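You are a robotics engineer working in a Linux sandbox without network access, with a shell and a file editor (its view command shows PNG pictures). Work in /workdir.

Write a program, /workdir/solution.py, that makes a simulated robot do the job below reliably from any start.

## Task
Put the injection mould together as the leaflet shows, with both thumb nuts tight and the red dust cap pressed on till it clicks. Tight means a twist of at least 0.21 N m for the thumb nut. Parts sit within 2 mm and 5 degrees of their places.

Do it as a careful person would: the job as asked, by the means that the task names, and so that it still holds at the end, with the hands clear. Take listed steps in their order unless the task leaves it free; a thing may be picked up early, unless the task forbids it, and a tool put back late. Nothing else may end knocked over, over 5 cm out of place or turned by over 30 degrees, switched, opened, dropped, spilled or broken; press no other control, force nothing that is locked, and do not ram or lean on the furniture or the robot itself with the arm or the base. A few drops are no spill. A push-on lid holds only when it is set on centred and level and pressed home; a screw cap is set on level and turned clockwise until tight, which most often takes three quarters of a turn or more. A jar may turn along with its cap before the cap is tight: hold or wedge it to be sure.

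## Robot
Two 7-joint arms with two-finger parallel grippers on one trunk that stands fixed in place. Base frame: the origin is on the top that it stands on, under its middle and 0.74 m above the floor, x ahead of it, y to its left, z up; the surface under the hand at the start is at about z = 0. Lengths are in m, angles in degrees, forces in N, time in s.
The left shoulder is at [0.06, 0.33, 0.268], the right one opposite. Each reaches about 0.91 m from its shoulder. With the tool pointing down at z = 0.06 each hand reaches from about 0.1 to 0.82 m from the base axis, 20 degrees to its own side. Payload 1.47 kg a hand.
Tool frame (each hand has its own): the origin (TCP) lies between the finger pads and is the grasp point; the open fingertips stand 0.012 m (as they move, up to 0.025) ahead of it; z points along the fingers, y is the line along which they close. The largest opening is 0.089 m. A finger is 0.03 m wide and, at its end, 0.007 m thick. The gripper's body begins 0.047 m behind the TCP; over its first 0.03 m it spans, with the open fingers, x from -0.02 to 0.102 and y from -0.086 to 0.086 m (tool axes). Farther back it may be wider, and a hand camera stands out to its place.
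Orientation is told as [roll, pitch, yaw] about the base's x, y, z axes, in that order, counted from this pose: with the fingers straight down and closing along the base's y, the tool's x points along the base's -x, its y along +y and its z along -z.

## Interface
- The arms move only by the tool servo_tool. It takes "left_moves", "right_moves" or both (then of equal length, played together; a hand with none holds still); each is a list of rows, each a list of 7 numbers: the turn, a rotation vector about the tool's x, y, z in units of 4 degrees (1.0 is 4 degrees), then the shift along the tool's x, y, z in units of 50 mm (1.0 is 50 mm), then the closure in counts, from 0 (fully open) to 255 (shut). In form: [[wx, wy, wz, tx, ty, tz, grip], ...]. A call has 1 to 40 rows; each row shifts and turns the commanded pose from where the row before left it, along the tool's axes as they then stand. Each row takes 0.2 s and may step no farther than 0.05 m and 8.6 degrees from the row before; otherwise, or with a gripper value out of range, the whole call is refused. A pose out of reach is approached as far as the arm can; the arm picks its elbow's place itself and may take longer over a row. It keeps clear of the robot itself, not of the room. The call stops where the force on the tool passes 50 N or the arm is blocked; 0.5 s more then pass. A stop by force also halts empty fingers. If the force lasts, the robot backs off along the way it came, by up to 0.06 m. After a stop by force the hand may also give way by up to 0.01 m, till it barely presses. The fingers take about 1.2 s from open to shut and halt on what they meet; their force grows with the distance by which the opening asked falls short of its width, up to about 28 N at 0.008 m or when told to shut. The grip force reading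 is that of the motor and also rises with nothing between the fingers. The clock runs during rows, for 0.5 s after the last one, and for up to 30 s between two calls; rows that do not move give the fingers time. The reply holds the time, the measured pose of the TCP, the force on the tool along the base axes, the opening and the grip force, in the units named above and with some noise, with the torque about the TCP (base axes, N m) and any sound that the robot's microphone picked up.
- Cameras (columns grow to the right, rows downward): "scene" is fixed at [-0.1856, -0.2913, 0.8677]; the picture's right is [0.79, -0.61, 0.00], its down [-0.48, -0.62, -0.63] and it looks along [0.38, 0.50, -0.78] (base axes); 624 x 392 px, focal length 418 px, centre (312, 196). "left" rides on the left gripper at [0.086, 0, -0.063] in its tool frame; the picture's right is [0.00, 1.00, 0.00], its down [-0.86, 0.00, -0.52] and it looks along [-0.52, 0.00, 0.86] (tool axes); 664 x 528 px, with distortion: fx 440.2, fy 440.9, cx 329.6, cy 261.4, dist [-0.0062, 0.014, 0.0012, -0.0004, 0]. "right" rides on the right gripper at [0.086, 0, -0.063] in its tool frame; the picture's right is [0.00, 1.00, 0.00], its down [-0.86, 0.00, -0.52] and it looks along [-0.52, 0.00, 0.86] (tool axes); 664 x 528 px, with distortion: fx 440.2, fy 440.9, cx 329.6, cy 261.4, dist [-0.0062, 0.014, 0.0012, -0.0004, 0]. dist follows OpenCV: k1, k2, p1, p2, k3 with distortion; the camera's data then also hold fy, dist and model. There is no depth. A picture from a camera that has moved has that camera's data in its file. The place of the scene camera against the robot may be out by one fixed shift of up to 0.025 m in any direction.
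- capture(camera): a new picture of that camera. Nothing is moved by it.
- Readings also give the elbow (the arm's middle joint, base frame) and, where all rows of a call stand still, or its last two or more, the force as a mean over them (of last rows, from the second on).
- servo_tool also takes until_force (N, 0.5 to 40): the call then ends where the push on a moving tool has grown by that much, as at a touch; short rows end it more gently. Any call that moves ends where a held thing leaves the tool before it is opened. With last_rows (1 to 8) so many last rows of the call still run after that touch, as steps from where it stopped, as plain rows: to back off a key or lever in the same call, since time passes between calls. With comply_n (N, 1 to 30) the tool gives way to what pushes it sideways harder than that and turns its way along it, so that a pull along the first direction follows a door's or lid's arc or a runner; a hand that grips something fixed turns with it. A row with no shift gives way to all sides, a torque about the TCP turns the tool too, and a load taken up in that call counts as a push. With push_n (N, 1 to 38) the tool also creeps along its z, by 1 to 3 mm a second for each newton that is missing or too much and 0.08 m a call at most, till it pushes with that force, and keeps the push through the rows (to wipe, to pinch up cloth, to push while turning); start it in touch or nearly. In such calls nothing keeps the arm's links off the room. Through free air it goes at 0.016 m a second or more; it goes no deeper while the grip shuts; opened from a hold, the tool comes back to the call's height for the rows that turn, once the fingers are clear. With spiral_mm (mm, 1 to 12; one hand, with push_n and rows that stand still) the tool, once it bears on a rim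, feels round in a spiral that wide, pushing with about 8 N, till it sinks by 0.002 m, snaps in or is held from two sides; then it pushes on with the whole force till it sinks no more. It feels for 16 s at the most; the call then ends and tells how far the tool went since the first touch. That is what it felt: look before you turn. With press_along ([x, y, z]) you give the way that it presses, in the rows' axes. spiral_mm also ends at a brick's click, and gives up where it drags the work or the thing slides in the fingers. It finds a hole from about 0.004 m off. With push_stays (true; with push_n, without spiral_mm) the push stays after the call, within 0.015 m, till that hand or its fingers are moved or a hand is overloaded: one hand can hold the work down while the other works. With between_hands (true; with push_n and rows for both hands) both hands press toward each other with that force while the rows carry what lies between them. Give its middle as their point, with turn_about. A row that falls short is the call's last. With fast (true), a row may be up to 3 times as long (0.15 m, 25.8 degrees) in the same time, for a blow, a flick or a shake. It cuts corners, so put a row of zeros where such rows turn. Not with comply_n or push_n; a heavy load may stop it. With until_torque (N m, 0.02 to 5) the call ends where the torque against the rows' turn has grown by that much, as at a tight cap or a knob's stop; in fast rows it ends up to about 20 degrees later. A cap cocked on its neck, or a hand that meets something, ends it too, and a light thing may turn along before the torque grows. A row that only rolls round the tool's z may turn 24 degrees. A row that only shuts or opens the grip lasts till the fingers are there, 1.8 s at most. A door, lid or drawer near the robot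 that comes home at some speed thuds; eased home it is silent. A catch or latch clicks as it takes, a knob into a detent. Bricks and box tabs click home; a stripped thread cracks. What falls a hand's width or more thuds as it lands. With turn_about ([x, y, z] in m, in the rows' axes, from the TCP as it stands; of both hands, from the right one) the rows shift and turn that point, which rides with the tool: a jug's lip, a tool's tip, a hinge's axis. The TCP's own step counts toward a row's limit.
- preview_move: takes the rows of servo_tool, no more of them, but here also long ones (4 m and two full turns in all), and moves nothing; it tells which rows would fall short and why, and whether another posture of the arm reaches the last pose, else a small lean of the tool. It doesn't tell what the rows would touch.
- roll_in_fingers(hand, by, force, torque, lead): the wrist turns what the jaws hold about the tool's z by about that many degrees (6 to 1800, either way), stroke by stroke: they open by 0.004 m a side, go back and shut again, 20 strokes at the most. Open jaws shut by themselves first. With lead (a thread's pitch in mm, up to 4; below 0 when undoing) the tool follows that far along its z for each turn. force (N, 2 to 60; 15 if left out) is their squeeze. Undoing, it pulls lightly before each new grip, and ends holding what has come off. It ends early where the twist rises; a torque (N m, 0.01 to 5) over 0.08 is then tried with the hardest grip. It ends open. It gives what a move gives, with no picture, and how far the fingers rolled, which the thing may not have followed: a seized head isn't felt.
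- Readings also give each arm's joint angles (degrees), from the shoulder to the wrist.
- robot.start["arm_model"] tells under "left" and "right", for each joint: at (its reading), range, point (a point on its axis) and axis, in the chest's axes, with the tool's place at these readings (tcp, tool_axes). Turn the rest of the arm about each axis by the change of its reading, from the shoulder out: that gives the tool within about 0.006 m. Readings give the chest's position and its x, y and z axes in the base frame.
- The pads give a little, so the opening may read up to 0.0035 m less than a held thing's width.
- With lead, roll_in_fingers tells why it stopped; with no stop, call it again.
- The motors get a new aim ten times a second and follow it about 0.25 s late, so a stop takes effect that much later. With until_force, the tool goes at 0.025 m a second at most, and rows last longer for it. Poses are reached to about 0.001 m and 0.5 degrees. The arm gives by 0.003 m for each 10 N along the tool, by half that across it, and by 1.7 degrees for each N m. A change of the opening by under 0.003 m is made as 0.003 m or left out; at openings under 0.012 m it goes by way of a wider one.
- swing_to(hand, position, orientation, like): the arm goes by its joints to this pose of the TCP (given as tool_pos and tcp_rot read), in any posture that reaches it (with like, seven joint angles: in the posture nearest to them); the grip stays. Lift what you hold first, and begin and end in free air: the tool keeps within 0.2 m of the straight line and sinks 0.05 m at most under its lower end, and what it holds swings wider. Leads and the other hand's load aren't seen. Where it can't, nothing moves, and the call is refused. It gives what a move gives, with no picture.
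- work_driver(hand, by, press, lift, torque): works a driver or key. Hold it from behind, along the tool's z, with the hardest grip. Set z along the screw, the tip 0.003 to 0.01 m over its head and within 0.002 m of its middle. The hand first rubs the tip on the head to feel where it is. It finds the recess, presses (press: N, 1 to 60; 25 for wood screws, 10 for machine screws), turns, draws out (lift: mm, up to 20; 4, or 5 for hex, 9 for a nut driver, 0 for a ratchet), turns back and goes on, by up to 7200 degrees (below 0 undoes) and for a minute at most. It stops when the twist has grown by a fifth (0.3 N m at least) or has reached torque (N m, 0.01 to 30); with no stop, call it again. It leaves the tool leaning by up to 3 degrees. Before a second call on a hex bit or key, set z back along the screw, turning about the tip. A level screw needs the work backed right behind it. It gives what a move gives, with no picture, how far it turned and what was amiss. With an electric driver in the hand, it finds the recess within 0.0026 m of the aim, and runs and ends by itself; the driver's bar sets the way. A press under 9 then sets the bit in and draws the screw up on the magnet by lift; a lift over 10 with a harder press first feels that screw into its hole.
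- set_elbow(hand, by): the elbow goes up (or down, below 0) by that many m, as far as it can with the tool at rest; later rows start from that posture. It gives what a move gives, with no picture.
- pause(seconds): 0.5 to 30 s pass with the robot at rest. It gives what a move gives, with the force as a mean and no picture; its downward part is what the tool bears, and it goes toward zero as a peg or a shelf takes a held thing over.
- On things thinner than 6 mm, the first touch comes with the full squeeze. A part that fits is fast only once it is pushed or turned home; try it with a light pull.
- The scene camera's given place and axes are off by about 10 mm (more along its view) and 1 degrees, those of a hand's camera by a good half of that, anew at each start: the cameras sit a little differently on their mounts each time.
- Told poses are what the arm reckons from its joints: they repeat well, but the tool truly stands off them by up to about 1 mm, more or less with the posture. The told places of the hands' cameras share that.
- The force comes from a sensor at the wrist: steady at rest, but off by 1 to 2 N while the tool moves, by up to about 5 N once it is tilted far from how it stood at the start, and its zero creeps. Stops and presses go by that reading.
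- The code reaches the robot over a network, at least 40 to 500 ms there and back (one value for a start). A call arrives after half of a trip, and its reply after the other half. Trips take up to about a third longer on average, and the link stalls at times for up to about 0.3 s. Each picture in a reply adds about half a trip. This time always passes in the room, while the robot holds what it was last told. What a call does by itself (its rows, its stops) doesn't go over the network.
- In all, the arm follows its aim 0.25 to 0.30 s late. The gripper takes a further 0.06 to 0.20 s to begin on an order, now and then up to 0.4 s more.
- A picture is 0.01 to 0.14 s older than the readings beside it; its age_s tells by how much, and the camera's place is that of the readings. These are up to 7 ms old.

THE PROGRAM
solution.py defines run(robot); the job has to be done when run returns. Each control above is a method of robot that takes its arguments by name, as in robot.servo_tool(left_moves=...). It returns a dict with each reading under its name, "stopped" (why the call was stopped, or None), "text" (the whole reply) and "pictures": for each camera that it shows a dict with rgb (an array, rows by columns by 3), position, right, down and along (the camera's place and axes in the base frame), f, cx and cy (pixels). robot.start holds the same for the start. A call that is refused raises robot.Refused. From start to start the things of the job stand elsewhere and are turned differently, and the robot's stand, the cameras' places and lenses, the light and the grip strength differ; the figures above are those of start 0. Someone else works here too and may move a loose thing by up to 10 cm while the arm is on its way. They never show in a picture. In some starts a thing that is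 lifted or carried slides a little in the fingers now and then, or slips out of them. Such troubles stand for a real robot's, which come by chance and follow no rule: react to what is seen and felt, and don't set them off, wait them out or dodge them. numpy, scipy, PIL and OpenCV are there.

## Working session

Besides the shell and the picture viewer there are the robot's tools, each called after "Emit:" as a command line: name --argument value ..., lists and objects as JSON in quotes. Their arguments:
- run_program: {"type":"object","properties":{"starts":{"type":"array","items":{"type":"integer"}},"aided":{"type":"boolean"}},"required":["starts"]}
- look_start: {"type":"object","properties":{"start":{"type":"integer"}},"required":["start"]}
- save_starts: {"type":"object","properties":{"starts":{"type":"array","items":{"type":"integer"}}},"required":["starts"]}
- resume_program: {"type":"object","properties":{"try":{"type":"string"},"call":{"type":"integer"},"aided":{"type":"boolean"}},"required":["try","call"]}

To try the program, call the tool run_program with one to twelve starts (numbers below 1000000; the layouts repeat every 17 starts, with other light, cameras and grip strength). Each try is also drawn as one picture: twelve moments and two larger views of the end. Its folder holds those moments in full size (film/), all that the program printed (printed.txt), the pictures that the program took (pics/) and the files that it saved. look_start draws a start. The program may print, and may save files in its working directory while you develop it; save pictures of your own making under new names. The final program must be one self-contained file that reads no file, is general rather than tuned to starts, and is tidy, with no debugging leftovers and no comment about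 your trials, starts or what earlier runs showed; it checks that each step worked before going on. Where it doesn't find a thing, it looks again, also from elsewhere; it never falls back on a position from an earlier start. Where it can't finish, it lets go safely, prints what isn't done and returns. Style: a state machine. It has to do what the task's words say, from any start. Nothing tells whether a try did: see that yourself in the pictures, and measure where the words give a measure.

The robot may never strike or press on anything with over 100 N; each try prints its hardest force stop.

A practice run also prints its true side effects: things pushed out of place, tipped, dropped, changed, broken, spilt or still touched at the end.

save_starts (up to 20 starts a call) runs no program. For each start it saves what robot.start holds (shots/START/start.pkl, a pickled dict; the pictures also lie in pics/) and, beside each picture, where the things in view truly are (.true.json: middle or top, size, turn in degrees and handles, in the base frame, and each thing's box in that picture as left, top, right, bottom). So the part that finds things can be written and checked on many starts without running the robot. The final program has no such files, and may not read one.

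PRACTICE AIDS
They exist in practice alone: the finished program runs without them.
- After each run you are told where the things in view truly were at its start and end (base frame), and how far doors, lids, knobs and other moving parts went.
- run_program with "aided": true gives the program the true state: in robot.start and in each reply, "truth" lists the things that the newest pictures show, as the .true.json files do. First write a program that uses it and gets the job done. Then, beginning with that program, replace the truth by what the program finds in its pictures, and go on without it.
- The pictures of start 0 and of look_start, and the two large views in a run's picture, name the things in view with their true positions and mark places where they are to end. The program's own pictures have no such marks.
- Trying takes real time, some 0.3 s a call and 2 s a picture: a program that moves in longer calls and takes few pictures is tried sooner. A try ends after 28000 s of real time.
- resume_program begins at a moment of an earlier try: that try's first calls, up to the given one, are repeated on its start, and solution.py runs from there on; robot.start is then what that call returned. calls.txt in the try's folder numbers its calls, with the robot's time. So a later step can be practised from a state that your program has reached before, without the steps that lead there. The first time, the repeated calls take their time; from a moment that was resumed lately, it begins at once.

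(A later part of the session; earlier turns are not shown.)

```bash
cd /workdir && cat src/h_plan.py src/i_job.py
```

```text
# --------------------------------------------------------------------------
# Choosing grasps and placements
# --------------------------------------------------------------------------
HANDS = ("left", "right")
HEADINGS = np.radians(range(0, 360, 15))
CROSSWISE = np.radians([90, -90])
LEANS = np.radians([0, 12, -12, 20, -20, 26, 32, -28, -58, -64])
SPARE_WIDTH = 0.013
TIP_ROOM = 1.5 * MM
DETOUR_COST = 3.0


@dataclass(eq=False)
class Hold:
    """How a part is held: its pose in the tool's frame, the width between the jaws, the tool's lean
    for putting it down, and its seat, or None if it has to be stood on the bench first."""
    kind: Kind
    pose: Pose
    width: float
    lean: float
    seat: Seat

    @property
    def balls(self):
        points = self.pose.outward(self.kind.hull[::len(self.kind.hull) // 40])
        return np.column_stack([points, np.full(len(points), 2 * MM)])


@dataclass(eq=False)
class Reach:
    """A tool pose for a hand, with the posture in free air from which it is reached, and how awkward it is."""
    hand: str
    tool: Pose
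    posture: np.ndarray
    cost: float


def choose_hold(kind, pose, axes, turn, level, seat):
    """The hold with given tool axes whose pads cover the part best while the fingertips stay clear of
    the level that it rests on, and of its seat or the bench once the tool has leaned by a further turn."""
    width, low, high = kind.grips[-1] if seat else max(kind.grips)
    reach, in_tool = tip_reach(width), axes.T @ pose.R
    lean = np.arctan2(-axes[2, 0], -axes[2, 2]) + turn
    end_axes = tool_axes(0.0, lean)
    feet = square(0.05, MM).reshape(-1, 3)[:, (0, 2, 1)] + (0, 0, reach)
    x, _, z = (feet[:, None] + np.linspace(low, high, 9)[:, None] * in_tool[:, 2]).T
    depth = np.minimum.reduce([PAD_HALF_WIDTH - np.abs(x), reach - z, z - reach + PAD_LENGTH])
    cover = np.clip(depth, 0, 8 * MM).mean(0) - 0.02 * np.abs(x.mean(0))
    corners = np.array([(PAD_HALF_WIDTH, 0, reach), (-PAD_HALF_WIDTH, 0, reach)]) - feet[:, None]
    end_level = kind.lowest(Pose(R=end_axes @ in_tool)) + (seat.tip if seat else TIP_ROOM)
    cover[(corners @ axes[2]).min(1) < level + TIP_ROOM - pose.p[2] - 1e-6] = 0
    cover[(corners @ end_axes[2]).min(1) < end_level - 1e-6] = 0
    return Hold(kind, Pose(feet[cover.argmax()], in_tool), width, lean, seat) if cover.max() > 0 else None


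def ways_to_hold(thing, level, seat):
    """Holds that bring a thing into its seat or stand it upright, each with the tool poses that give it."""
    kind = thing.kind
    is_lying = abs(thing.pose.R[2, 2]) < 0.95
    for pose in [thing.pose, kind.end_for_end(thing.pose)][:2 if is_lying and kind in EITHER_END_UP else 1]:
        axis = pose.R[:, 2]
        if is_lying:
            groups = [[np.arctan2(axis[1], axis[0]) + back] for back in (0, np.pi)]
        else:
            groups = [HEADINGS if kind.is_round else pose.heading + CROSSWISE]
        for headings in groups:
            tilt = np.arctan2(axis @ spin(2, headings[0])[:, 0], axis[2])
            if axis[2] < -0.95:
                options = [(turn, None) for turn in CROSSWISE]
            else:
                options = [(-tilt, None)] if is_lying else [(0.0, seat), (0.0, None)]
            for (turn, goal), lean in product(options, LEANS):
                if LEANS.min() - 0.02 < lean + turn < LEANS.max() + 0.02:
                    axes = tool_axes(headings, lean)
                    hold = choose_hold(kind, pose, axes[0], turn, level, goal)
                    if hold:
                        yield hold, [Pose(pose.p - R @ hold.pose.p, R) for R in axes]


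class Planner:
    def __init__(self, bench):
        self.bench = bench
        self.failed = []

    def reach(self, hand, poses, cost=0.0):
        """The way to the last of some tool poses from the first, in free air; None if there is none."""
        posture, strain = best_posture(hand, poses, PARKED[OTHER[hand]], self.bench.backdrop)
        tool = poses[-1]
        cost += strain + 0.3 * np.linalg.norm(tool.p - SHOULDER[hand]) + sum(
            other.hand == hand and np.linalg.norm(other.tool.p - tool.p) < 0.03
            and np.trace(other.tool.R.T @ tool.R) > 2.6 for other in self.failed)
        return Reach(hand, tool, posture, cost) if np.isfinite(cost) else None

    def cheapest(self, options):
        """The best reach, with its tag, out of options (cost so far, hand, tool poses, tag)."""
        best = None, None
        for cost, hand, poses, tag in sorted(options, key=lambda option: option[0]):
            if not np.isfinite(cost) or best[0] and cost + 0.2 > best[0].cost:
                break
            reach = self.reach(hand, poses, cost)
            if reach and (not best[0] or reach.cost < best[0].cost):
                best = reach, tag
        return best

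    def crowding(self, tool, opening, solids, own=()):
        """A cost for how near the gripper comes to solids, and its body to the bench and the part itself."""
        balls = gripper_balls(opening)
        centres, radii, body = tool.outward(balls[:, :3]), balls[:, 3], slice(-len(BODY_BALLS), None)
        gaps = np.array([*(gap_to([solid], centres, radii) for solid in solids
                           if np.linalg.norm(solid.pose.p - tool.p) < 0.35),
                         gap_to([self.bench.backdrop], centres, radii) - 4 * MM,
                         gap_to(own, centres[body], radii[body]), (centres[body, 2] - radii[body]).min()])
        return 150 * np.maximum(6 * MM - gaps, 0).sum() if gaps.min() > -2 * MM else np.inf

    def placement(self, hand, hold):
        """The best way for a hand to bring what it holds to rest in its seat or on a free spot."""
        bench, kind, solids = self.bench, hold.kind, self.bench.solids()
        spots = [hold.seat.pose(bench.base, hold.seat.rest).p] if hold.seat else bench.free_spots()[:40:4]
        headings = CROSSWISE if hold.seat and not kind.is_round else HEADINGS[::1 if hold.seat else 2]
        for spot in spots:
            options = []
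            for heading in headings:
                axes = tool_axes(bench.base.heading + heading, hold.lean)
                part = kind.resting(axes @ hold.pose.R, spot)
                if hold.seat or gap_to(solids + [bench.backdrop], part.outward(kind.hull), 0.0) > 0.01:
                    tool = part @ hold.pose.inverse()
                    over = at_travel_height(tool, np.concatenate([gripper_balls(hold.width), hold.balls]))
                    cost = self.crowding(tool, hold.width + SPARE_WIDTH, solids, kind.solids(part))
                    options.append((cost + 0.1 * abs(np.cos(heading)), hand, [over, tool], None))
            best = self.cheapest(options)[0]
            if best:
                return best
        return None

    def grasp(self, things, seat):
        """The best way to pick up one of some things and get it toward a seat: reach, thing and hold."""
        options = []
        for thing in things:
            solids = self.bench.solids(thing)
            for hold, tools in ways_to_hold(thing, self.bench.level_under(thing), seat):
                cost = np.arccos(min(-tools[0].R[2, 2], 1)) / np.radians(25) + (0.0 if hold.seat else DETOUR_COST)
                options.append((cost, thing, solids, hold, tools))
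        best = None, None
        for cost, thing, solids, hold, tools in sorted(options, key=lambda option: option[0]):
            if best[0] and cost + 0.6 > best[0].cost:
                break
            opening = hold.width + SPARE_WIDTH
            ways = [(cost + self.crowding(tool, opening, solids, thing.solids),
                     [at_travel_height(tool @ Pose(-0.04 * UP), gripper_balls(opening)), tool]) for tool in tools]
            for hand in HANDS:
                reach = self.cheapest((cost, hand, poses, None) for cost, poses in ways)[0]
                placement = reach and self.placement(hand, hold)
                if placement:
                    reach.cost += 0.5 * placement.cost
                    if not best[0] or reach.cost < best[0].cost:
                        best = reach, thing, hold
        return best if best[0] else None
# --------------------------------------------------------------------------
# The state machine
# --------------------------------------------------------------------------
MOST_SETBACKS = 10
TOUCH = 8.0
NUT_TORQUE, NUT_PITCH = 0.3, 1.25
CAP_FORCES = (14.0, 24.0, 34.0)


class State(Enum):
    CHOOSE = auto()
    SURVEY = auto()
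    CALIBRATE = auto()
    TAKE_STOCK = auto()
    SEARCH = auto()
    APPROACH = auto()
    GRASP = auto()
    CARRY = auto()
    INSERT = auto()
    SET_DOWN = auto()
    VERIFY = auto()
    TIGHTEN = auto()
    PRESS = auto()
    INSPECT = auto()
    RECOVER = auto()
    FINISH = auto()
    DONE = auto()


def station(point, heading):
    return Pose(point, tool_axes(np.radians(heading)))


def sweep_along():
    """Stations from which each hand sees its side of the bench, looking one way and then the other."""
    return [((hand,), station((0.33, side * y, 0.28), side * heading))
            for hand, side in zip(HANDS, (1, -1))
            for y, heading in ((0.6, 90), (0.36, 90), (0.12, 90), (-0.05, -90), (0.2, -90), (0.45, -90))]


def sweep_across(middle):
    """Stations from which each hand sees its side of the bench from the back and from the front."""
    return [((hand,), station((x, middle + side * y, 0.22), heading))
            for hand, side in zip(HANDS, (1, -1)) for x, heading, ys in ((0.3, 0, (1, 2, 3)), (0.34, 180, (3, 2, 1)))
            for y in 0.18 * np.array(ys) - 0.1]


def stations_round(point, height, headings):
    """Stations from which a hand's camera has a point near the middle of its picture."""
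    return [(HANDS, station(lifted(point + (0.5 * height - 0.055) * spin(2, np.radians(heading))[:, 0], height),
                            heading)) for heading in headings]


class Job:
    """Each state is the method of the same name, which returns the next state."""

    def __init__(self, robot):
        self.robot = robot
        self.arms = {hand: Arm(robot, hand) for hand in HANDS}
        self.arm = self.arms["left"]
        self.bench = Bench()
        self.planner = Planner(self.bench)
        self.seats = leaflet_order()
        self.seat = self.thing = self.reach = self.hold = None
        self.is_holding = False
        self.views, self.searches = [], []
        self.setbacks = Counter()
        self.begun, self.searched_for, self.inspected = set(), set(), set()

    def run(self):
        state = State.CHOOSE
        while state is not State.DONE:
            try:
                state = getattr(self, state.name.lower())()
            except (Setback, self.robot.Refused) as trouble:
                print(f"{state.name.lower()}: {trouble}")
                self.setbacks[self.seat] += 1
                if state is State.FINISH:
                    break
                state = State.RECOVER if self.setbacks[self.seat] <= MOST_SETBACKS else State.FINISH
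        undone = [seat.kind.name for seat in self.seats if not self.bench.is_home(seat)]
        print(f"Not done: {', '.join(undone)}." if undone else "The mould is assembled.")

    # Steps that several states share

    def load(self):
        return self.hold.balls if self.is_holding else np.zeros((0, 4))

    def move(self, *goals, **options):
        if not self.arm.move(*goals, **options):
            raise Setback(self.arm.stopped)

    def rise(self):
        arm = self.arm
        over = at_travel_height(arm.aim, np.concatenate([gripper_balls(arm.opening), self.load()]))
        if over.p[2] > arm.aim.p[2] + 2 * MM:
            self.move(over)

    def travel(self, hand, posture):
        """Swing a hand to a posture, with the other one out of the way."""
        other = self.arms[OTHER[hand]]
        self.rise()
        for arm, goal in ((other, PARKED[other.hand]), (self.arms[hand], posture)):
            if goal is not PARKED[arm.hand] or np.abs(arm.q - goal).max() > 0.3:
                self.arm = arm
                path = plan_swing(arm.hand, arm.q, goal, self.arms[OTHER[arm.hand]].q, self.bench.backdrop, self.load())
                if path is None or not all(arm.swing(q) for q in path):
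                    raise Setback("no clear way" if path is None else arm.stopped)
        self.arm = self.arms[hand]

    def go_over(self, reach, depth=0.0):
        """Swing to the start of a reach and make sure that the arm can follow it down and back."""
        self.planner.failed.append(reach)
        self.travel(reach.hand, reach.posture)
        low = reach.tool.raised(-depth)
        if not self.arm.can_follow(low, low.raised(self.arm.aim.p[2] - low.p[2])):
            raise Setback("the arm cannot follow the way down")
        self.planner.failed.remove(reach)

    def look_from(self, stations):
        """Views from those stations (hands, tool pose) that one of their hands can reach."""
        views = []
        for hands, tool in stations:
            cost = self.planner.crowding(tool, FULL_OPENING, ())
            reach = self.planner.cheapest((cost + 0.15 * (hand != self.arm.hand), hand, [tool], None)
                                          for hand in hands)[0]
            if reach:
                try:
                    self.travel(reach.hand, reach.posture)
                except self.robot.Refused:
                    continue
                if self.arm.opening < 0.08:
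                    self.arm.grip(FULL_OPENING)
                views.append(self.arm.look())
        return views

    def plan_search(self, near=None):
        """Line up rounds of stations: round a point, then over the whole bench."""
        self.views = []
        self.searches = [sweep_along(), sweep_across(self.bench.base.p[1])]
        if near is not None:
            self.searches.insert(0, stations_round(near, 0.22, (90, 0, -90, 180)))

    def check_hold(self):
        if not -4 * MM < self.arm.opening - self.hold.width < 2.5 * MM:
            self.let_go()
            self.plan_search(self.arm.pose.p)
            raise Setback(f"the {self.hold.kind.name} is not in the fingers")

    def held_pose(self):
        return self.arm.pose @ self.hold.pose

    def let_go(self):
        self.arm.grip(max(self.arm.opening, self.hold.width) + SPARE_WIDTH)
        self.is_holding = False

    # The states

    def choose(self):
        """Decide what comes next in the leaflet's order."""
        bench = self.bench
        if bench.base is None:
            return State.SURVEY
        if any(arm.base is None for arm in self.arms.values()):
            return State.CALIBRATE
        self.seat = seat = next((seat for seat in self.seats if not bench.is_home(seat)), None)
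        if self.searches and any(bench.missing(kind) for kind in SLABS + ROUND_PARTS):
            return State.SEARCH
        if (seat is None or seat.kind is PLATE) and not self.inspected.issuperset(bench.fitted):
            return State.INSPECT
        if seat is None:
            return State.FINISH
        if seat in bench.fitted:
            return State.TIGHTEN if seat.kind is NUT else State.PRESS
        things = [thing for thing in bench.loose if thing.kind is seat.kind]
        if not things and seat not in self.searched_for:
            self.searched_for.add(seat)
            self.plan_search()
            return State.SEARCH
        place = seat.pose(bench.base, 0).p
        in_the_way = [thing for thing in things if np.linalg.norm((thing.middle - place)[:2]) < 0.025]
        plan = self.planner.grasp(in_the_way or things, seat)
        if plan is None:
            print(f"No {seat.kind.name} is {'within reach' if things else 'to be found'}.")
            return State.FINISH
        self.reach, self.thing, self.hold = plan
        return State.APPROACH

    def survey(self):
        """Look over the bench and find the mould's base."""
        self.travel("right", PARKED["right"])
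        for stations in (sweep_along(), sweep_across(0.0)):
            self.views += self.look_from(stations)
            for arm in self.arms.values():
                tones = [view.usual_tone() for view in self.views if view.arm is arm]
                if not tones:
                    raise Setback(f"the {arm.hand} hand reaches no place to look from")
                arm.bench_tone = np.median(tones, axis=0)
            self.bench.find_base(self.views)
            if self.bench.base is not None:
                return State.CALIBRATE
        print("The mould's base is not to be found.")
        return State.FINISH

    def calibrate(self):
        """Find how each camera sits on its hand from pictures of the base."""
        base = self.bench.base
        for arm in (self.arm, self.arms[OTHER[self.arm.hand]]):
            self.views += self.look_from(
                ((arm.hand,), station(base.outward((0, y, z)), heading)) for y, z, heading in (
                    (0.05, 0.15, 90), (0.12, 0.24, 90), (0, 0.15, 0), (-0.05, 0.15, -90), (-0.12, 0.24, -90),
                    (0, 0.15, 180)))
            views = [view for view in self.views if view.arm is arm and support(BASE, base, view)[1, 0] > 0.6
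                     and np.linalg.norm(view.camera.p - base.p) < 0.45]
            sights = [(view, pose) for view in views for pose, score in [sight_base(base, view)] if score > 0.5]
            mount, found, miss = find_mount(*zip(*sights)) if len(sights) >= 3 else (None, None, np.inf)
            if miss > 1.0:
                raise Setback(f"the {arm.hand} camera's pictures of the base do not agree")
            arm.mount, arm.base = mount, found
            self.bench.base = found
        return State.TAKE_STOCK

    def take_stock(self):
        """Find the parts in the pictures taken so far."""
        for view in self.views:
            view.mount_camera()
        for kind in SLABS:
            self.bench.find_standing(kind, self.views)
        self.bench.map_edges(self.views)
        for kind in ROUND_PARTS:
            self.bench.find_standing(kind, self.views)
        self.searches = [sweep_across(self.bench.base.p[1])]
        return State.CHOOSE

    def search(self):
        """Look for whatever is missing from the next round of stations."""
        bench = self.bench
        self.views += self.look_from(self.searches.pop(0))
        bench.forget_gone(bench.loose, self.views, 0.7)
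        for seat in self.seats:
            if seat in self.begun and seat not in bench.fitted and bench.missing(seat.kind):
                bench.find_in_seat(seat, self.views)
        for kind in SLABS + ROUND_PARTS:
            if bench.missing(kind):
                bench.find_anywhere(kind, self.views)
        return State.CHOOSE

    def approach(self):
        """Hover over the chosen part and make sure that it and its neighbours are where they were."""
        bench, thing, before = self.bench, self.thing, Thing(self.thing.kind, self.thing.pose)
        self.go_over(self.reach)
        self.arm.grip(self.hold.width + SPARE_WIDTH)
        view = self.arm.look()
        near = [other for other in bench.loose if np.linalg.norm(other.middle - thing.middle) < 0.17]
        bench.refresh(thing, view)
        bench.forget_gone([other for other in near if other is not thing], [view], 0.7)
        for other in near:
            if other not in bench.loose:
                self.plan_search(other.middle)
                self.views.append(view)
                raise Setback(f"the {other.kind.name} is no longer where it was")
        change = thing.pose @ before.pose.inverse()
        if np.linalg.norm(thing.middle - before.middle) > 6 * MM or np.trace(change.R) < 2.96:
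            raise Setback(f"the {thing.kind.name} has shifted")
        self.reach.tool = change @ self.reach.tool
        return State.GRASP

    def grasp(self):
        """Go down round the part, shut the fingers and see how it sits between them."""
        arm, hold, tool = self.arm, self.hold, self.reach.tool
        self.bench.forget(self.thing)
        if not arm.move(tool, until_force=TOUCH) and np.linalg.norm(arm.pose.p - tool.p) > 3 * MM:
            self.planner.failed.append(self.reach)
            self.plan_search(tool.p)
            raise Setback(f"something is in the way of the {hold.kind.name}")
        arm.grip(0.0)
        view = arm.look()
        self.check_hold()
        self.is_holding = True
        self.begun.add(self.seat)
        expected = tool @ hold.pose
        pose, score = settle(hold.kind, expected, [view], self.bench.solids(), 2 * MM)
        hold.pose = arm.pose.inverse() @ (pose if score > 0.25 else expected)
        return State.CARRY

    def carry(self):
        """Bring the part just over its seat or a free spot, and see whether it has slid in the fingers."""
        arm, hold = self.arm, self.hold
        self.reach = self.planner.placement(arm.hand, hold)
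        if self.reach is None:
            hold.seat = None
            self.rise()
            raise Setback(f"no way to put the {hold.kind.name} down")
        self.go_over(self.reach, 4 * MM)
        self.check_hold()
        sunk = hold.seat.entry - hold.seat.rest if hold.seat else 0.0
        arm.move(self.reach.tool.raised(sunk + 0.015), until_force=TOUCH)
        view = arm.look()
        self.check_hold()
        pose, score = gauge_height(hold.kind, self.held_pose(), [view], self.bench.solids(), 0.014, 0.003)
        if score > 0.3:
            hold.pose = arm.pose.inverse() @ pose
        return State.INSERT if hold.seat else State.SET_DOWN

    def insert(self):
        """Lower the part into its seat, feeling for the way in if it bears on a rim."""
        arm, hold, seat = self.arm, self.hold, self.hold.seat
        part = self.reach.tool @ hold.pose
        twist = 0.0 if hold.kind.is_round else wrap(arm.base.heading - part.heading, np.pi)
        over = Pose(seat.pose(arm.base, seat.entry + 4 * MM).p, spin(2, twist) @ part.R) @ hold.pose.inverse()
        arm.sounds = ""
        arm.move(over, over.raised(seat.rest - seat.entry - 8 * MM), step=3 * MM, until_force=TOUCH)
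        for feels_left in (2, 1, 0):
            self.check_hold()
            if self.held_pose().p[2] < seat.rest + SEATED_WITHIN:
                self.let_go()
                return State.VERIFY
            if feels_left:
                arm.move(arm.aim, rest=8, push_n=10, spiral_mm=3, press_along=(-arm.aim.R[2]).tolist())
        self.planner.failed.append(self.reach)
        raise Setback(f"the {hold.kind.name} does not go in")

    def set_down(self):
        """Put the part on the bench, to take it again in a better way."""
        arm, kind = self.arm, self.hold.kind
        arm.move(arm.aim.raised(-kind.lowest(self.held_pose()) - 4 * MM), step=2 * MM, until_force=3.0)
        self.check_hold()
        part = self.held_pose()
        self.let_go()
        self.bench.loose.append(Thing(kind, kind.resting(part.R, lifted(part.outward(kind.middle), 0))))
        self.setbacks[self.seat] += 1
        return State.RECOVER if self.setbacks[self.seat] <= MOST_SETBACKS else State.FINISH

    def verify(self):
        """Draw the open hand back and see the part in its seat."""
        seat = self.seat
        self.move(self.reach.tool.raised(seat.entry - seat.rest + 0.03))
        view = self.arm.look()
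        self.bench.find_in_seat(seat, [view])
        if seat not in self.bench.fitted:
            self.plan_search(seat.pose(self.bench.base, 0).p)
            raise Setback(f"the {seat.kind.name} is not in its seat")
        return State.CHOOSE

    def reach_seated(self, tip_height, opening, all_round=False):
        """Bring an upright hand over the current seat, ready to put its fingertips at a height."""
        point = self.seat.pose(self.bench.base, tip_height + tip_reach(opening)).p
        options = []
        for hand in HANDS:
            tools = [Pose(point, tool_axes(heading)) for heading in HEADINGS[::3]]
            reaches = [self.planner.reach(hand, [at_travel_height(tool, gripper_balls(opening)), tool])
                       for tool in tools]
            costs = [reach.cost if reach else np.inf for reach in reaches]
            options.append(((max if all_round else min)(costs) + 0.15 * (hand != self.arm.hand),
                            reaches[np.argmin(costs)]))
        cost, reach = min(options, key=lambda option: option[0])
        if not np.isfinite(cost):
            raise Setback(f"no hand reaches the {self.seat.kind.name}")
        self.go_over(reach)
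        self.arm.grip(opening)
        return reach.tool.shifted(self.arm.base.p - self.bench.base.p)

    def tighten(self):
        """Turn a nut down its stud till it takes the torque, and see that it then lies on the plate."""
        seat, nut = self.seat, self.bench.fitted[self.seat]
        width, head, _ = NUT.grips[-1]
        is_tight = False
        for _ in range(8):
            tool = self.reach_seated(seat.home + head, width + SPARE_WIDTH, all_round=True)
            self.move(tool.raised(0.035))
            pose, score = gauge_height(NUT, seat.pose(self.arm.base, seat.home), [self.arm.look()],
                                       self.bench.solids(nut), 3 * MM, seat.entry - seat.home)
            if score < least_evidence(NUT):
                self.bench.forget(nut)
                self.plan_search(tool.p)
                raise Setback("the nut is not on its stud")
            gap = max(pose.p[2] - seat.home, 0)
            if is_tight and gap < SEATED_WITHIN:
                self.bench.seat_part(seat, seat.home)
                return State.CHOOSE
            self.move(tool.raised(gap), until_force=TOUCH)
            self.arm.roll(by=1800, force=20, torque=NUT_TORQUE, lead=NUT_PITCH)
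            is_tight = "rose to the torque" in self.arm.text
        raise Setback("the nut does not get tight")

    def press(self):
        """Press on the cap with shut fingers, harder each time, till it clicks."""
        seat = self.seat
        if "snap" not in self.arm.sounds:
            tool = self.reach_seated(seat.home + CAP.height, 0.0)
            arm = self.arm
            self.move(tool.raised(0.008), until_force=TOUCH)
            arm.sounds = ""
            for force in CAP_FORCES:
                if arm.move(tool.raised(-0.015), step=1.5 * MM, until_force=force):
                    raise Setback("the fingers did not meet the cap")
                if "snap" in arm.sounds:
                    break
        self.bench.seat_part(seat, seat.home)
        return State.CHOOSE

    def inspect(self):
        """See from both ends that what has been fitted is still in place, before covering or leaving it."""
        bench = self.bench
        views = self.look_from(stations_round(bench.base.p, 0.18, (90, -90)))
        seats = [seat for seat in bench.fitted if seat not in self.inspected]
        bench.forget_gone([bench.fitted[seat] for seat in seats], views, 0.35)
        for seat in seats:
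            if seat not in bench.fitted:
                self.plan_search(bench.base.p)
                raise Setback(f"the {seat.kind.name} is no longer in its seat")
        self.inspected.update(seats)
        return State.CHOOSE

    def recover(self):
        """Get the hand clear after a setback, and go on with what it still holds."""
        self.arm.wait()
        if self.is_holding:
            self.check_hold()
            if self.setbacks[self.seat] % 4 == 0:
                self.hold.seat = None
            return State.CARRY
        self.rise()
        return State.CHOOSE

    def finish(self):
        """Put down what is still held, and take both hands away."""
        if self.is_holding:
            self.arm.move(self.arm.aim.raised(-self.hold.kind.lowest(self.held_pose()) - 4 * MM), until_force=3.0)
            self.let_go()
        self.travel(self.arm.hand, PARKED[self.arm.hand])
        return State.DONE


def run(robot):
    Job(robot).run()
```

```bash
cd /workdir && cat src/a_kin.py src/b_room.py src/c_arm.py
```

```text
# --------------------------------------------------------------------------
# Geometry helpers
# --------------------------------------------------------------------------
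MM = 1e-3
UP = np.array([0.0, 0.0, 1.0])
DOWNWARD = np.diag([-1.0, 1.0, -1.0])


def spin(axis, angle):
    """Rotation matrices about axis 0, 1 or 2 for an array of angles."""
    angle = np.asarray(angle, float)
    out = np.zeros(angle.shape + (3, 3))
    i, j = (axis + 1) % 3, (axis + 2) % 3
    out[..., axis, axis] = 1.0
    out[..., i, i] = out[..., j, j] = np.cos(angle)
    out[..., j, i] = np.sin(angle)
    out[..., i, j] = -out[..., j, i]
    return out


def unit(v):
    return v / np.maximum(np.linalg.norm(v, axis=-1, keepdims=True), 1e-12)


def wrap(angle, period=2 * np.pi):
    return (angle + period / 2) % period - period / 2


def lifted(xy, z):
    return np.array([xy[0], xy[1], z])


def square(reach, step):
    """Level shifts on a square grid."""
    line = np.arange(-round(reach / step), round(reach / step) + 1) * step
    return np.stack(np.meshgrid(line, line, [0.0], indexing="ij"), -1)[:, :, 0]


class Pose:
    """A rigid frame with origin p and axes in the columns of R."""

    def __init__(self, p=(0.0, 0.0, 0.0), R=np.eye(3)):
        self.p, self.R = np.array(p, float), np.array(R, float)

    def __matmul__(self, other):
        return Pose(self.p + self.R @ other.p, self.R @ other.R)

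    def inverse(self):
        return Pose(-self.R.T @ self.p, self.R.T)

    def outward(self, points):
        return np.asarray(points) @ self.R.T + self.p

    def inward(self, points):
        return (np.asarray(points) - self.p) @ self.R

    def shifted(self, shift):
        return Pose(self.p + shift, self.R)

    def raised(self, height):
        return self.shifted(UP * height)

    def nudged(self, six):
        """Shifted and turned by a six-vector given in the frame's own axes."""
        return self @ Pose(six[:3], Rotation.from_rotvec(six[3:6]).as_matrix())

    @property
    def heading(self):
        """The direction of the x axis, or of the z axis' lean for a frame that has been tipped about y."""
        return np.arctan2(-self.R[0, 1], self.R[1, 1])

    @property
    def tilt(self):
        return np.arccos(np.clip(self.R[2, 2], -1, 1))


def tool_axes(heading, lean=0.0):
    """Tool pointing down, its camera toward heading, its body leaning that way by lean."""
    return spin(2, heading) @ spin(1, lean) @ np.diag([1.0, -1.0, -1.0])


# --------------------------------------------------------------------------
# The arms: kinematics and a ball model of the robot
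# --------------------------------------------------------------------------
SHOULDER = {"left": np.array([0.06, 0.33, 0.268]), "right": np.array([0.06, -0.33, 0.268])}
JOINT_SIGN = {"left": np.array([-1, 1, -1, 1, -1, 1, -1]), "right": np.ones(7)}
JOINT_LOW = np.radians([-175, -116, -175, -3, -175, -95, -175])
JOINT_HIGH = np.radians([175, 118, 175, 181, 175, 178, 175])
JOINT_AXIS = (2, 1, 2, 1, 2, 1, 2)
UPPER_ARM = np.array([0.0525, 0.0, 0.293])
FOREARM = np.array([-0.0775, 0.0, 0.3425])
WRIST_TO_TCP = np.array([-0.076, 0.0, 0.247])
OTHER = {"left": "right", "right": "left"}

# Balls (x, y, z, radius) in the frame that follows each joint; the last frame is the tool's.
LINK_BALLS = [np.array(balls) * MM for balls in (
    [(0, 10, -50, 48), (0, 10, 0, 50), (0, 50, 0, 48)],
    [(0, 95, 0, 46), (0, 90, 50, 44), (0, 65, 100, 46), (0, 0, 110, 50), (0, 0, 160, 48)],
    [(10, 0, 215, 48), (52, 5, 285, 46), (52, -30, 293, 46)],
    [(0, -80, 0, 42), (-40, -70, 30, 40), (-77, -35, 55, 42), (-77, 0, 70, 42), (-77, 0, 120, 40),
     (-77, 0, 165, 40)],
    [(0, 0, -140, 40), (0, -45, -100, 30), (0, -72, -50, 26), (0, -65, 0, 38)],
    [(0, -10, 0, 40), (-38, 0, 0, 40), (-76, 0, -25, 42), (-76, 0, 10, 42), (-76, 0, 45, 42)],
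    [(0, 0, -160, 42), (0, 16, -120, 40), (0, -16, -120, 40), (0, 22, -80, 36), (0, -22, -80, 36),
     (0, 35, -45, 26), (0, -35, -45, 26), (0, 15, -5, 22), (0, -15, -5, 22),
     (94, 0, -78, 24), (60, 0, -105, 12), (-45, 0, -110, 14)],
)]
LINK_OF_BALL = np.concatenate([[i] * len(balls) for i, balls in enumerate(LINK_BALLS)])
BALL_RADIUS = np.concatenate(LINK_BALLS)[:, 3]
MAY_TOUCH = np.argwhere(LINK_OF_BALL[None] - LINK_OF_BALL[:, None] >= 3)
TRUNK_BALLS = np.array(
    [(60, side * 330, z, 48) for side in (-1, 1) for z in (25, 60, 95, 130, 165)]
    + [(0, 0, 25, 52), (25, 0, 85, 32), (-20, 0, 85, 32), (-65, 0, 85, 32)]
    + [(-0.2 * z, 0, 100 + z, 30) for z in range(0, 700, 50)]) * MM


def link_frames(hand, q):
    """Origins and axes of the frames after each joint, for postures q of shape (n, 7)."""
    p = np.tile(SHOULDER[hand], (len(q), 1))
    R = np.tile(np.eye(3), (len(q), 1, 1))
    frames = []
    for joint, step in enumerate((None, None, None, UPPER_ARM, FOREARM, None, WRIST_TO_TCP)):
        if step is not None:
            p = p + R @ step
        R = R @ spin(JOINT_AXIS[joint], q[:, joint] + (np.pi if joint == 6 else 0.0))
        frames.append((p, R))
    return frames


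def arm_balls(hand, q):
    mirror = (1, JOINT_SIGN[hand][0], 1)
    return np.concatenate([p[:, None] + (balls[:, :3] * mirror) @ R.transpose(0, 2, 1)
                           for (p, R), balls in zip(link_frames(hand, q), LINK_BALLS)], axis=1)


def postures(hand, pose, step=np.radians(4)):
    """All postures within the joint ranges that reach a pose, sampled along the last joint."""
    inward = pose.inward(SHOULDER[hand])
    q7 = wrap(np.arctan2(-inward[1], inward[0]) + np.pi + np.arange(0, 2 * np.pi, step))
    R6 = pose.R @ spin(2, -q7 - np.pi)
    reach = pose.p - R6 @ WRIST_TO_TCP - SHOULDER[hand]
    upper, fore = np.linalg.norm(UPPER_ARM), np.linalg.norm(FOREARM)
    bend = ((reach ** 2).sum(1) - upper ** 2 - fore ** 2) / (2 * upper * fore)
    q4 = (np.arccos(np.clip(bend, -1, 1)) + np.arcsin(UPPER_ARM[0] / upper)
          - np.arcsin(FOREARM[0] / fore))
    R34 = spin(1, q4)
    local, roll, line, pivot = unit(UPPER_ARM + R34 @ FOREARM), R34[..., 2], unit(reach), R6[..., 1]
    across = unit(np.cross(pivot, line))
    along = np.cross(across, pivot)
    share = (local * roll).sum(1) / np.maximum((along * line).sum(1), 1e-9)
    valid = (np.abs(bend) < 0.985) & (np.abs(share) < 1)

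    def basis(first, second):
        third = unit(np.cross(first, second))
        return np.stack([first, np.cross(third, first), third], -1)

    found = []
    for side in (1, -1):
        axis = share[:, None] * along + side * np.sqrt(np.maximum(1 - share ** 2, 0))[:, None] * across
        R3 = basis(line, axis) @ basis(local, roll).transpose(0, 2, 1)
        R56 = (R3 @ R34).transpose(0, 2, 1) @ R6
        q5, q6 = np.arctan2(-R56[:, 0, 1], R56[:, 1, 1]), np.arctan2(-R56[:, 2, 0], R56[:, 2, 2])
        for flip in (1, -1):
            q1 = np.arctan2(flip * R3[:, 1, 2], flip * R3[:, 0, 2])
            q2 = flip * np.arccos(np.clip(R3[:, 2, 2], -1, 1))
            q3 = np.arctan2(flip * R3[:, 2, 1], -flip * R3[:, 2, 0])
            found.append(np.stack([q1, q2, q3, q4, q5, q6, q7], 1)[valid])
    q = np.concatenate(found)
    return q[joint_room(q) > np.radians(3)]


def joint_room(q):
    return np.minimum(q - JOINT_LOW, JOINT_HIGH - q).min(-1)


def robot_clearance(hand, q, other_q):
    """Least gap between an arm in postures q and itself, the trunk and the other arm."""
    balls = arm_balls(hand, q)
    i, j = MAY_TOUCH.T
    own = np.linalg.norm(balls[:, i] - balls[:, j], axis=2) - BALL_RADIUS[i] - BALL_RADIUS[j]
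    centres = np.concatenate([TRUNK_BALLS[:, :3], arm_balls(OTHER[hand], other_q[None])[0]])
    radii = np.concatenate([TRUNK_BALLS[:, 3], BALL_RADIUS])
    moving = LINK_OF_BALL >= 2
    gaps = cdist(balls[:, moving].reshape(-1, 3), centres) - radii
    gaps = gaps.min(1).reshape(len(q), -1) - BALL_RADIUS[moving]
    return np.minimum(own.min(1), gaps.min(1))
# --------------------------------------------------------------------------
# The gripper's shape, obstacles, and paths between postures
# --------------------------------------------------------------------------
FULL_OPENING = 0.0887
PAD_HALF_WIDTH, PAD_LENGTH = 0.015, 0.037
CLUTTER_Z = 0.095
TRAVEL_Z = 0.105
CHANCE = np.random.default_rng(0)
BODY_BALLS = LINK_BALLS[-1][[0, 1, 2, 3, 4, -3, -2, -1]]


def tip_reach(opening):
    """How far the fingertips stand ahead of the TCP; the fingers swing on 55 mm links."""
    return 0.055 * np.sqrt(1 - ((opening / 2 - 0.0089) / 0.055) ** 2) - 0.030


def gripper_balls(opening):
    """Balls (x, y, z, radius) that outline the fingers, the body and the camera, in tool axes."""
    pad, tip = opening / 2 / MM, tip_reach(opening) / MM
    balls = [(x, side * (pad + out), tip - back, radius)
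             for side in (-1, 1)
             for out, back, radius in ((3.5, 2.5, 3.5), (3.5, 8, 3.5), (3.5, 14, 3.5), (7, 24, 7),
                                       (7, 34, 7), (7, 44, 7), (16, 52, 12), (24, 66, 16))
             for x in np.linspace(radius - 15.5, 15.5 - radius, 5)]
    return np.concatenate([np.array(balls) * MM, BODY_BALLS + (0, 0, 0, 8 * MM)])


class Solid:
    """An obstacle: a box with half sizes along its frame's axes, its outline grown by a radius."""

    def __init__(self, pose, half, radius=0.0):
        self.pose, self.half, self.radius = pose, np.array(half, float), radius

    def distance(self, points):
        d = np.abs(self.pose.inward(points)) - self.half
        side = (np.linalg.norm(np.maximum(d[..., :2], 0), axis=-1)
                + np.minimum(d[..., :2].max(-1), 0) - self.radius)
        return (np.hypot(np.maximum(side, 0), np.maximum(d[..., 2], 0))
                + np.minimum(np.maximum(side, d[..., 2]), 0))

    def hides(self, points, eye):
        """Whether the solid lies between each point and an eye."""
        start = self.pose.inward(points)
        way = self.pose.inward(eye) - start + 1e-12
        reach = self.half + (self.radius, self.radius, 0) - 0.1 * MM
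        cuts = np.stack([(-reach - start) / way, (reach - start) / way])
        enter, leave = np.maximum(cuts.min(0).max(-1), 0), np.minimum(cuts.max(0).min(-1), 1)
        if not self.radius:
            return enter < leave
        nearest = np.clip(-(start * way)[..., :2].sum(-1) / (way[..., :2] ** 2).sum(-1), enter, leave)
        return (enter < leave) & (np.linalg.norm((start + nearest[..., None] * way)[..., :2], axis=-1) < reach[0])


ROBOT_FEET = [Solid(Pose((x, y, height / 2)), (0, 0, height / 2), radius) for x, y, radius, height in (
    (0.06, 0.33, 0.064, 0.012), (0.06, 0.33, 0.047, 0.2), (0.06, -0.33, 0.064, 0.012),
    (0.06, -0.33, 0.047, 0.2), (0.0, 0.0, 0.053, 0.1))]


class Backdrop:
    """What stands at the back of the bench: leaflets that lean away from their foot, and a wall."""

    def __init__(self, ys, foot, wall):
        self.ys, self.foot, self.wall = ys, foot, wall

    def distance(self, points):
        x, y, z = np.moveaxis(points, -1, 0)[..., None]
        ahead = np.minimum((self.foot - x) * np.cos(np.pi / 6) + np.minimum(z, 0.3) / 2, self.wall - x)
        return np.sqrt((np.maximum(ahead, 0) ** 2 + (y - self.ys) ** 2).min(-1))


def gap_to(solids, centres, radii):
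    """Least gap between balls (on the last axis but one) and some solids."""
    gap = np.full(centres.shape[:-2], np.inf)
    for solid in solids:
        gap = np.minimum(gap, (solid.distance(centres) - radii).min(-1))
    return gap


def at_travel_height(tool, balls):
    """A tool pose raised, if need be, till all that it carries passes over the things on the bench."""
    return tool.raised(max(TRAVEL_Z - (tool.outward(balls[:, :3])[:, 2] - balls[:, 3]).min(), 0))


def arm_clearance(hand, q, other_q, backdrop):
    """Least gap, for postures q, to the robot and, but for the gripper, to the backdrop and the parts."""
    links = (LINK_OF_BALL >= 2) & (LINK_OF_BALL < 6)
    balls, radii = arm_balls(hand, q)[:, links], BALL_RADIUS[links]
    return np.minimum.reduce([robot_clearance(hand, q, other_q), gap_to([backdrop], balls, radii),
                              (balls[..., 2] - radii).min(1) - 0.05])


def posture_cost(q, clearance):
    """Low for a plain elbow-up posture that is well clear of the robot and of the joints' ends."""
    return (0.25 * np.abs(q[:, 2]) + 0.5 * np.abs(q[:, 4]) + 0.5 * np.maximum(np.abs(q[:, 0]) - 2, 0)
            + 8 * np.maximum(0.2 - joint_room(q), 0) + 60 * np.maximum(0.05 - clearance, 0))


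def best_posture(hand, poses, other_q, backdrop):
    """The first of the cheapest run of like postures through poses that follow each other, and the cost."""
    runs, cost = None, None
    for pose in poses:
        q = postures(hand, pose)
        q = q[(np.abs(q[:, [2, 4]]).max(1) < 1.4) & (q[:, 5] > 0.2)]
        clearance = arm_clearance(hand, q, other_q, backdrop) if len(q) else np.zeros(0)
        q, clearance = q[clearance > 0.02], clearance[clearance > 0.02]
        if not len(q):
            return None, np.inf
        if runs is None:
            runs, cost = q[:, None], posture_cost(q, clearance)
            continue
        change = cdist(runs[:, -1], q)
        nearest = change.argmin(1)
        step = change.min(1)
        cost = np.maximum(cost, posture_cost(q, clearance)[nearest]) + 0.2 * step
        cost[step > 1.2] = np.inf
        runs = np.concatenate([runs, q[nearest, None]], axis=1)
    return runs[cost.argmin(), 0], cost.min()


def plan_swing(hand, start, goal, other_q, backdrop, load):
    """Postures to swing through from start to goal, keeping the hand and its load high and clear."""
    carried = np.concatenate([LINK_BALLS[-1], gripper_balls(FULL_OPENING)[2::5], load])

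    def margins(q):
        p, R = link_frames(hand, q)[-1]
        balls = p[:, None] + carried[:, :3] @ R.transpose(0, 2, 1)
        return np.stack([arm_clearance(hand, q, other_q, backdrop) - 0.045,
                         gap_to([backdrop], balls, carried[:, 3]) - 0.03,
                         gap_to(ROBOT_FEET, balls, carried[:, 3]) - 0.015,
                         (balls[..., 2] - carried[:, 3]).min(1) - CLUTTER_Z,
                         0.1 * (-R[:, 2, 2] - 0.7)], 1)

    ends = np.array([start, goal])
    lacking = np.minimum(margins(ends), 0) - 0.003

    def line(a, b):
        return np.linspace(a, b, int(np.abs(b - a).max() / 0.08) + 3)

    def is_clear(a, b):
        q = line(a, b)
        nearness = np.clip(2 - cdist(q, ends, "chebyshev") / 0.5, 0, 1)
        return (margins(q) >= (nearness[..., None] * lacking).min(1)).all()

    def legs(a, b):
        p = link_frames(hand, line(a, b))[-1][0]
        straight = np.linspace(p[0], p[-1], len(p))
        if np.linalg.norm(p - straight, axis=1).max() < 0.1 and p[:, 2].min() > p[[0, -1], 2].min() - 0.02:
            return [b]
        return legs(a, (a + b) / 2) + legs((a + b) / 2, b)

    trees = [[(start, None)], [(goal, None)]]
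    path = [start, goal] if is_clear(start, goal) else None
    for attempt in range(600):
        if path:
            return [q for a, b in zip(path, path[1:]) for q in legs(a, b)]
        mix, spread = CHANCE.uniform(0, 1), 0.15 + min(attempt / 200, 0.6)
        q = start + mix * (goal - start) + spread * CHANCE.normal(size=7)
        q[[2, 4, 5]] = 0.3 * q[2], 0.3 * q[4], np.pi - q[1] - q[3]
        if joint_room(q) < 0.05 or margins(q[None]).min() < 0:
            continue
        joined = []
        for tree in trees:
            near = sorted(tree, key=lambda node: np.linalg.norm(node[0] - q))[:3]
            parent = next((node for node in near if is_clear(node[0], q)), None)
            if parent is not None:
                tree.append((q, parent))
                joined.append(tree[-1])
        if len(joined) == 2:
            halves = [[], []]
            for half, node in zip(halves, joined):
                while node is not None:
                    half.append(node[0])
                    node = node[1]
            path = halves[0][::-1] + halves[1][1:]
    return None
# --------------------------------------------------------------------------
# One arm: readings, moves and its camera
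# --------------------------------------------------------------------------
CAMERA_MOUNT = Pose([0.0861, 0.0, -0.063], spin(2, np.pi / 2) @ spin(0, np.radians(-31.15)))
PARKED = {"left": np.radians([100, 5, 0, 100, 0, 75, 0]), "right": np.radians([-100, 5, 0, 100, 0, 75, 0])}


class Setback(Exception):
    """A step did not work out; the state machine decides what to try next."""


class Arm:
    def __init__(self, robot, hand):
        self.robot, self.hand = robot, hand
        self.mount = CAMERA_MOUNT
        self.bench_tone = None
        self.base = None
        self.counts = 0.0
        self.sounds = ""
        self.note(robot.start)
        self.aim = self.pose

    def note(self, reply):
        """Take the arm's state from a reply."""
        def read(name):
            return np.array(reply[f"{self.hand}_{name}"], float)

        turn = Rotation.from_euler("xyz", read("tcp_rot"), degrees=True).as_matrix()
        self.pose = Pose(read("tool_pos"), turn @ DOWNWARD)
        self.q = np.radians(read("joint angles")) * JOINT_SIGN[self.hand]
        self.opening = float(read("opening"))
        self.stopped, self.text = reply["stopped"], reply["text"]
        self.sounds += str(reply.get("heard") or "")

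    def rows(self, goals, step):
        """Servo rows that lead along straight lines from the commanded pose through the goals."""
        rows, at = [], self.aim
        for goal in goals:
            turn = Rotation.from_matrix(at.R.T @ goal.R).as_rotvec()
            count = int(max(np.linalg.norm(goal.p - at.p) / step, np.linalg.norm(turn) / 0.1)) + 1
            for k in range(count):
                axes = at.R @ Rotation.from_rotvec(turn * k / count).as_matrix()
                shift = axes.T @ (goal.p - at.p) / count
                rows.append([*np.degrees(turn / count) / 4, *shift / 0.05, self.counts])
            at = goal
        return [[float(value) for value in row] for row in rows]

    def can_follow(self, *goals):
        reply = self.robot.preview_move(**{f"{self.hand}_moves": self.rows(goals, 0.03)})
        return "fall short" not in reply["text"]

    def move(self, *goals, step=0.025, rest=0, **options):
        """Move straight through the goals; True if nothing stopped the move."""
        rows = self.rows(goals, step) + [[0.0] * 6 + [self.counts]] * rest
        self.note(self.robot.servo_tool(**{f"{self.hand}_moves": rows}, **options))
        self.aim = self.pose if self.stopped or "push_n" in options else goals[-1]
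        return not self.stopped

    def grip(self, opening):
        self.counts = float(np.clip(255 * (1 - opening / FULL_OPENING), 0, 255))
        self.move(self.aim)

    def swing(self, q):
        p, R = (part[0] for part in link_frames(self.hand, q[None])[-1])
        self.note(self.robot.swing_to(
            hand=self.hand, position=p.tolist(),
            orientation=Rotation.from_matrix(R @ DOWNWARD).as_euler("xyz", degrees=True).tolist(),
            like=np.degrees(q * JOINT_SIGN[self.hand]).tolist()))
        self.aim = self.pose if self.stopped else Pose(p, R)
        return not self.stopped

    def roll(self, **options):
        """Turn what lies between the jaws, stroke by stroke; the jaws end open."""
        self.note(self.robot.roll_in_fingers(hand=self.hand, **options))
        self.aim = self.pose
        self.counts = 255 * (1 - self.opening / FULL_OPENING)

    def wait(self):
        self.note(self.robot.pause(seconds=0.5))

    def look(self):
        """A picture with the arm at rest."""
        self.wait()
        reply = self.robot.capture(camera=self.hand)
        self.sounds += str(reply.get("heard") or "")
        return View(self, reply["pictures"][self.hand])
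```

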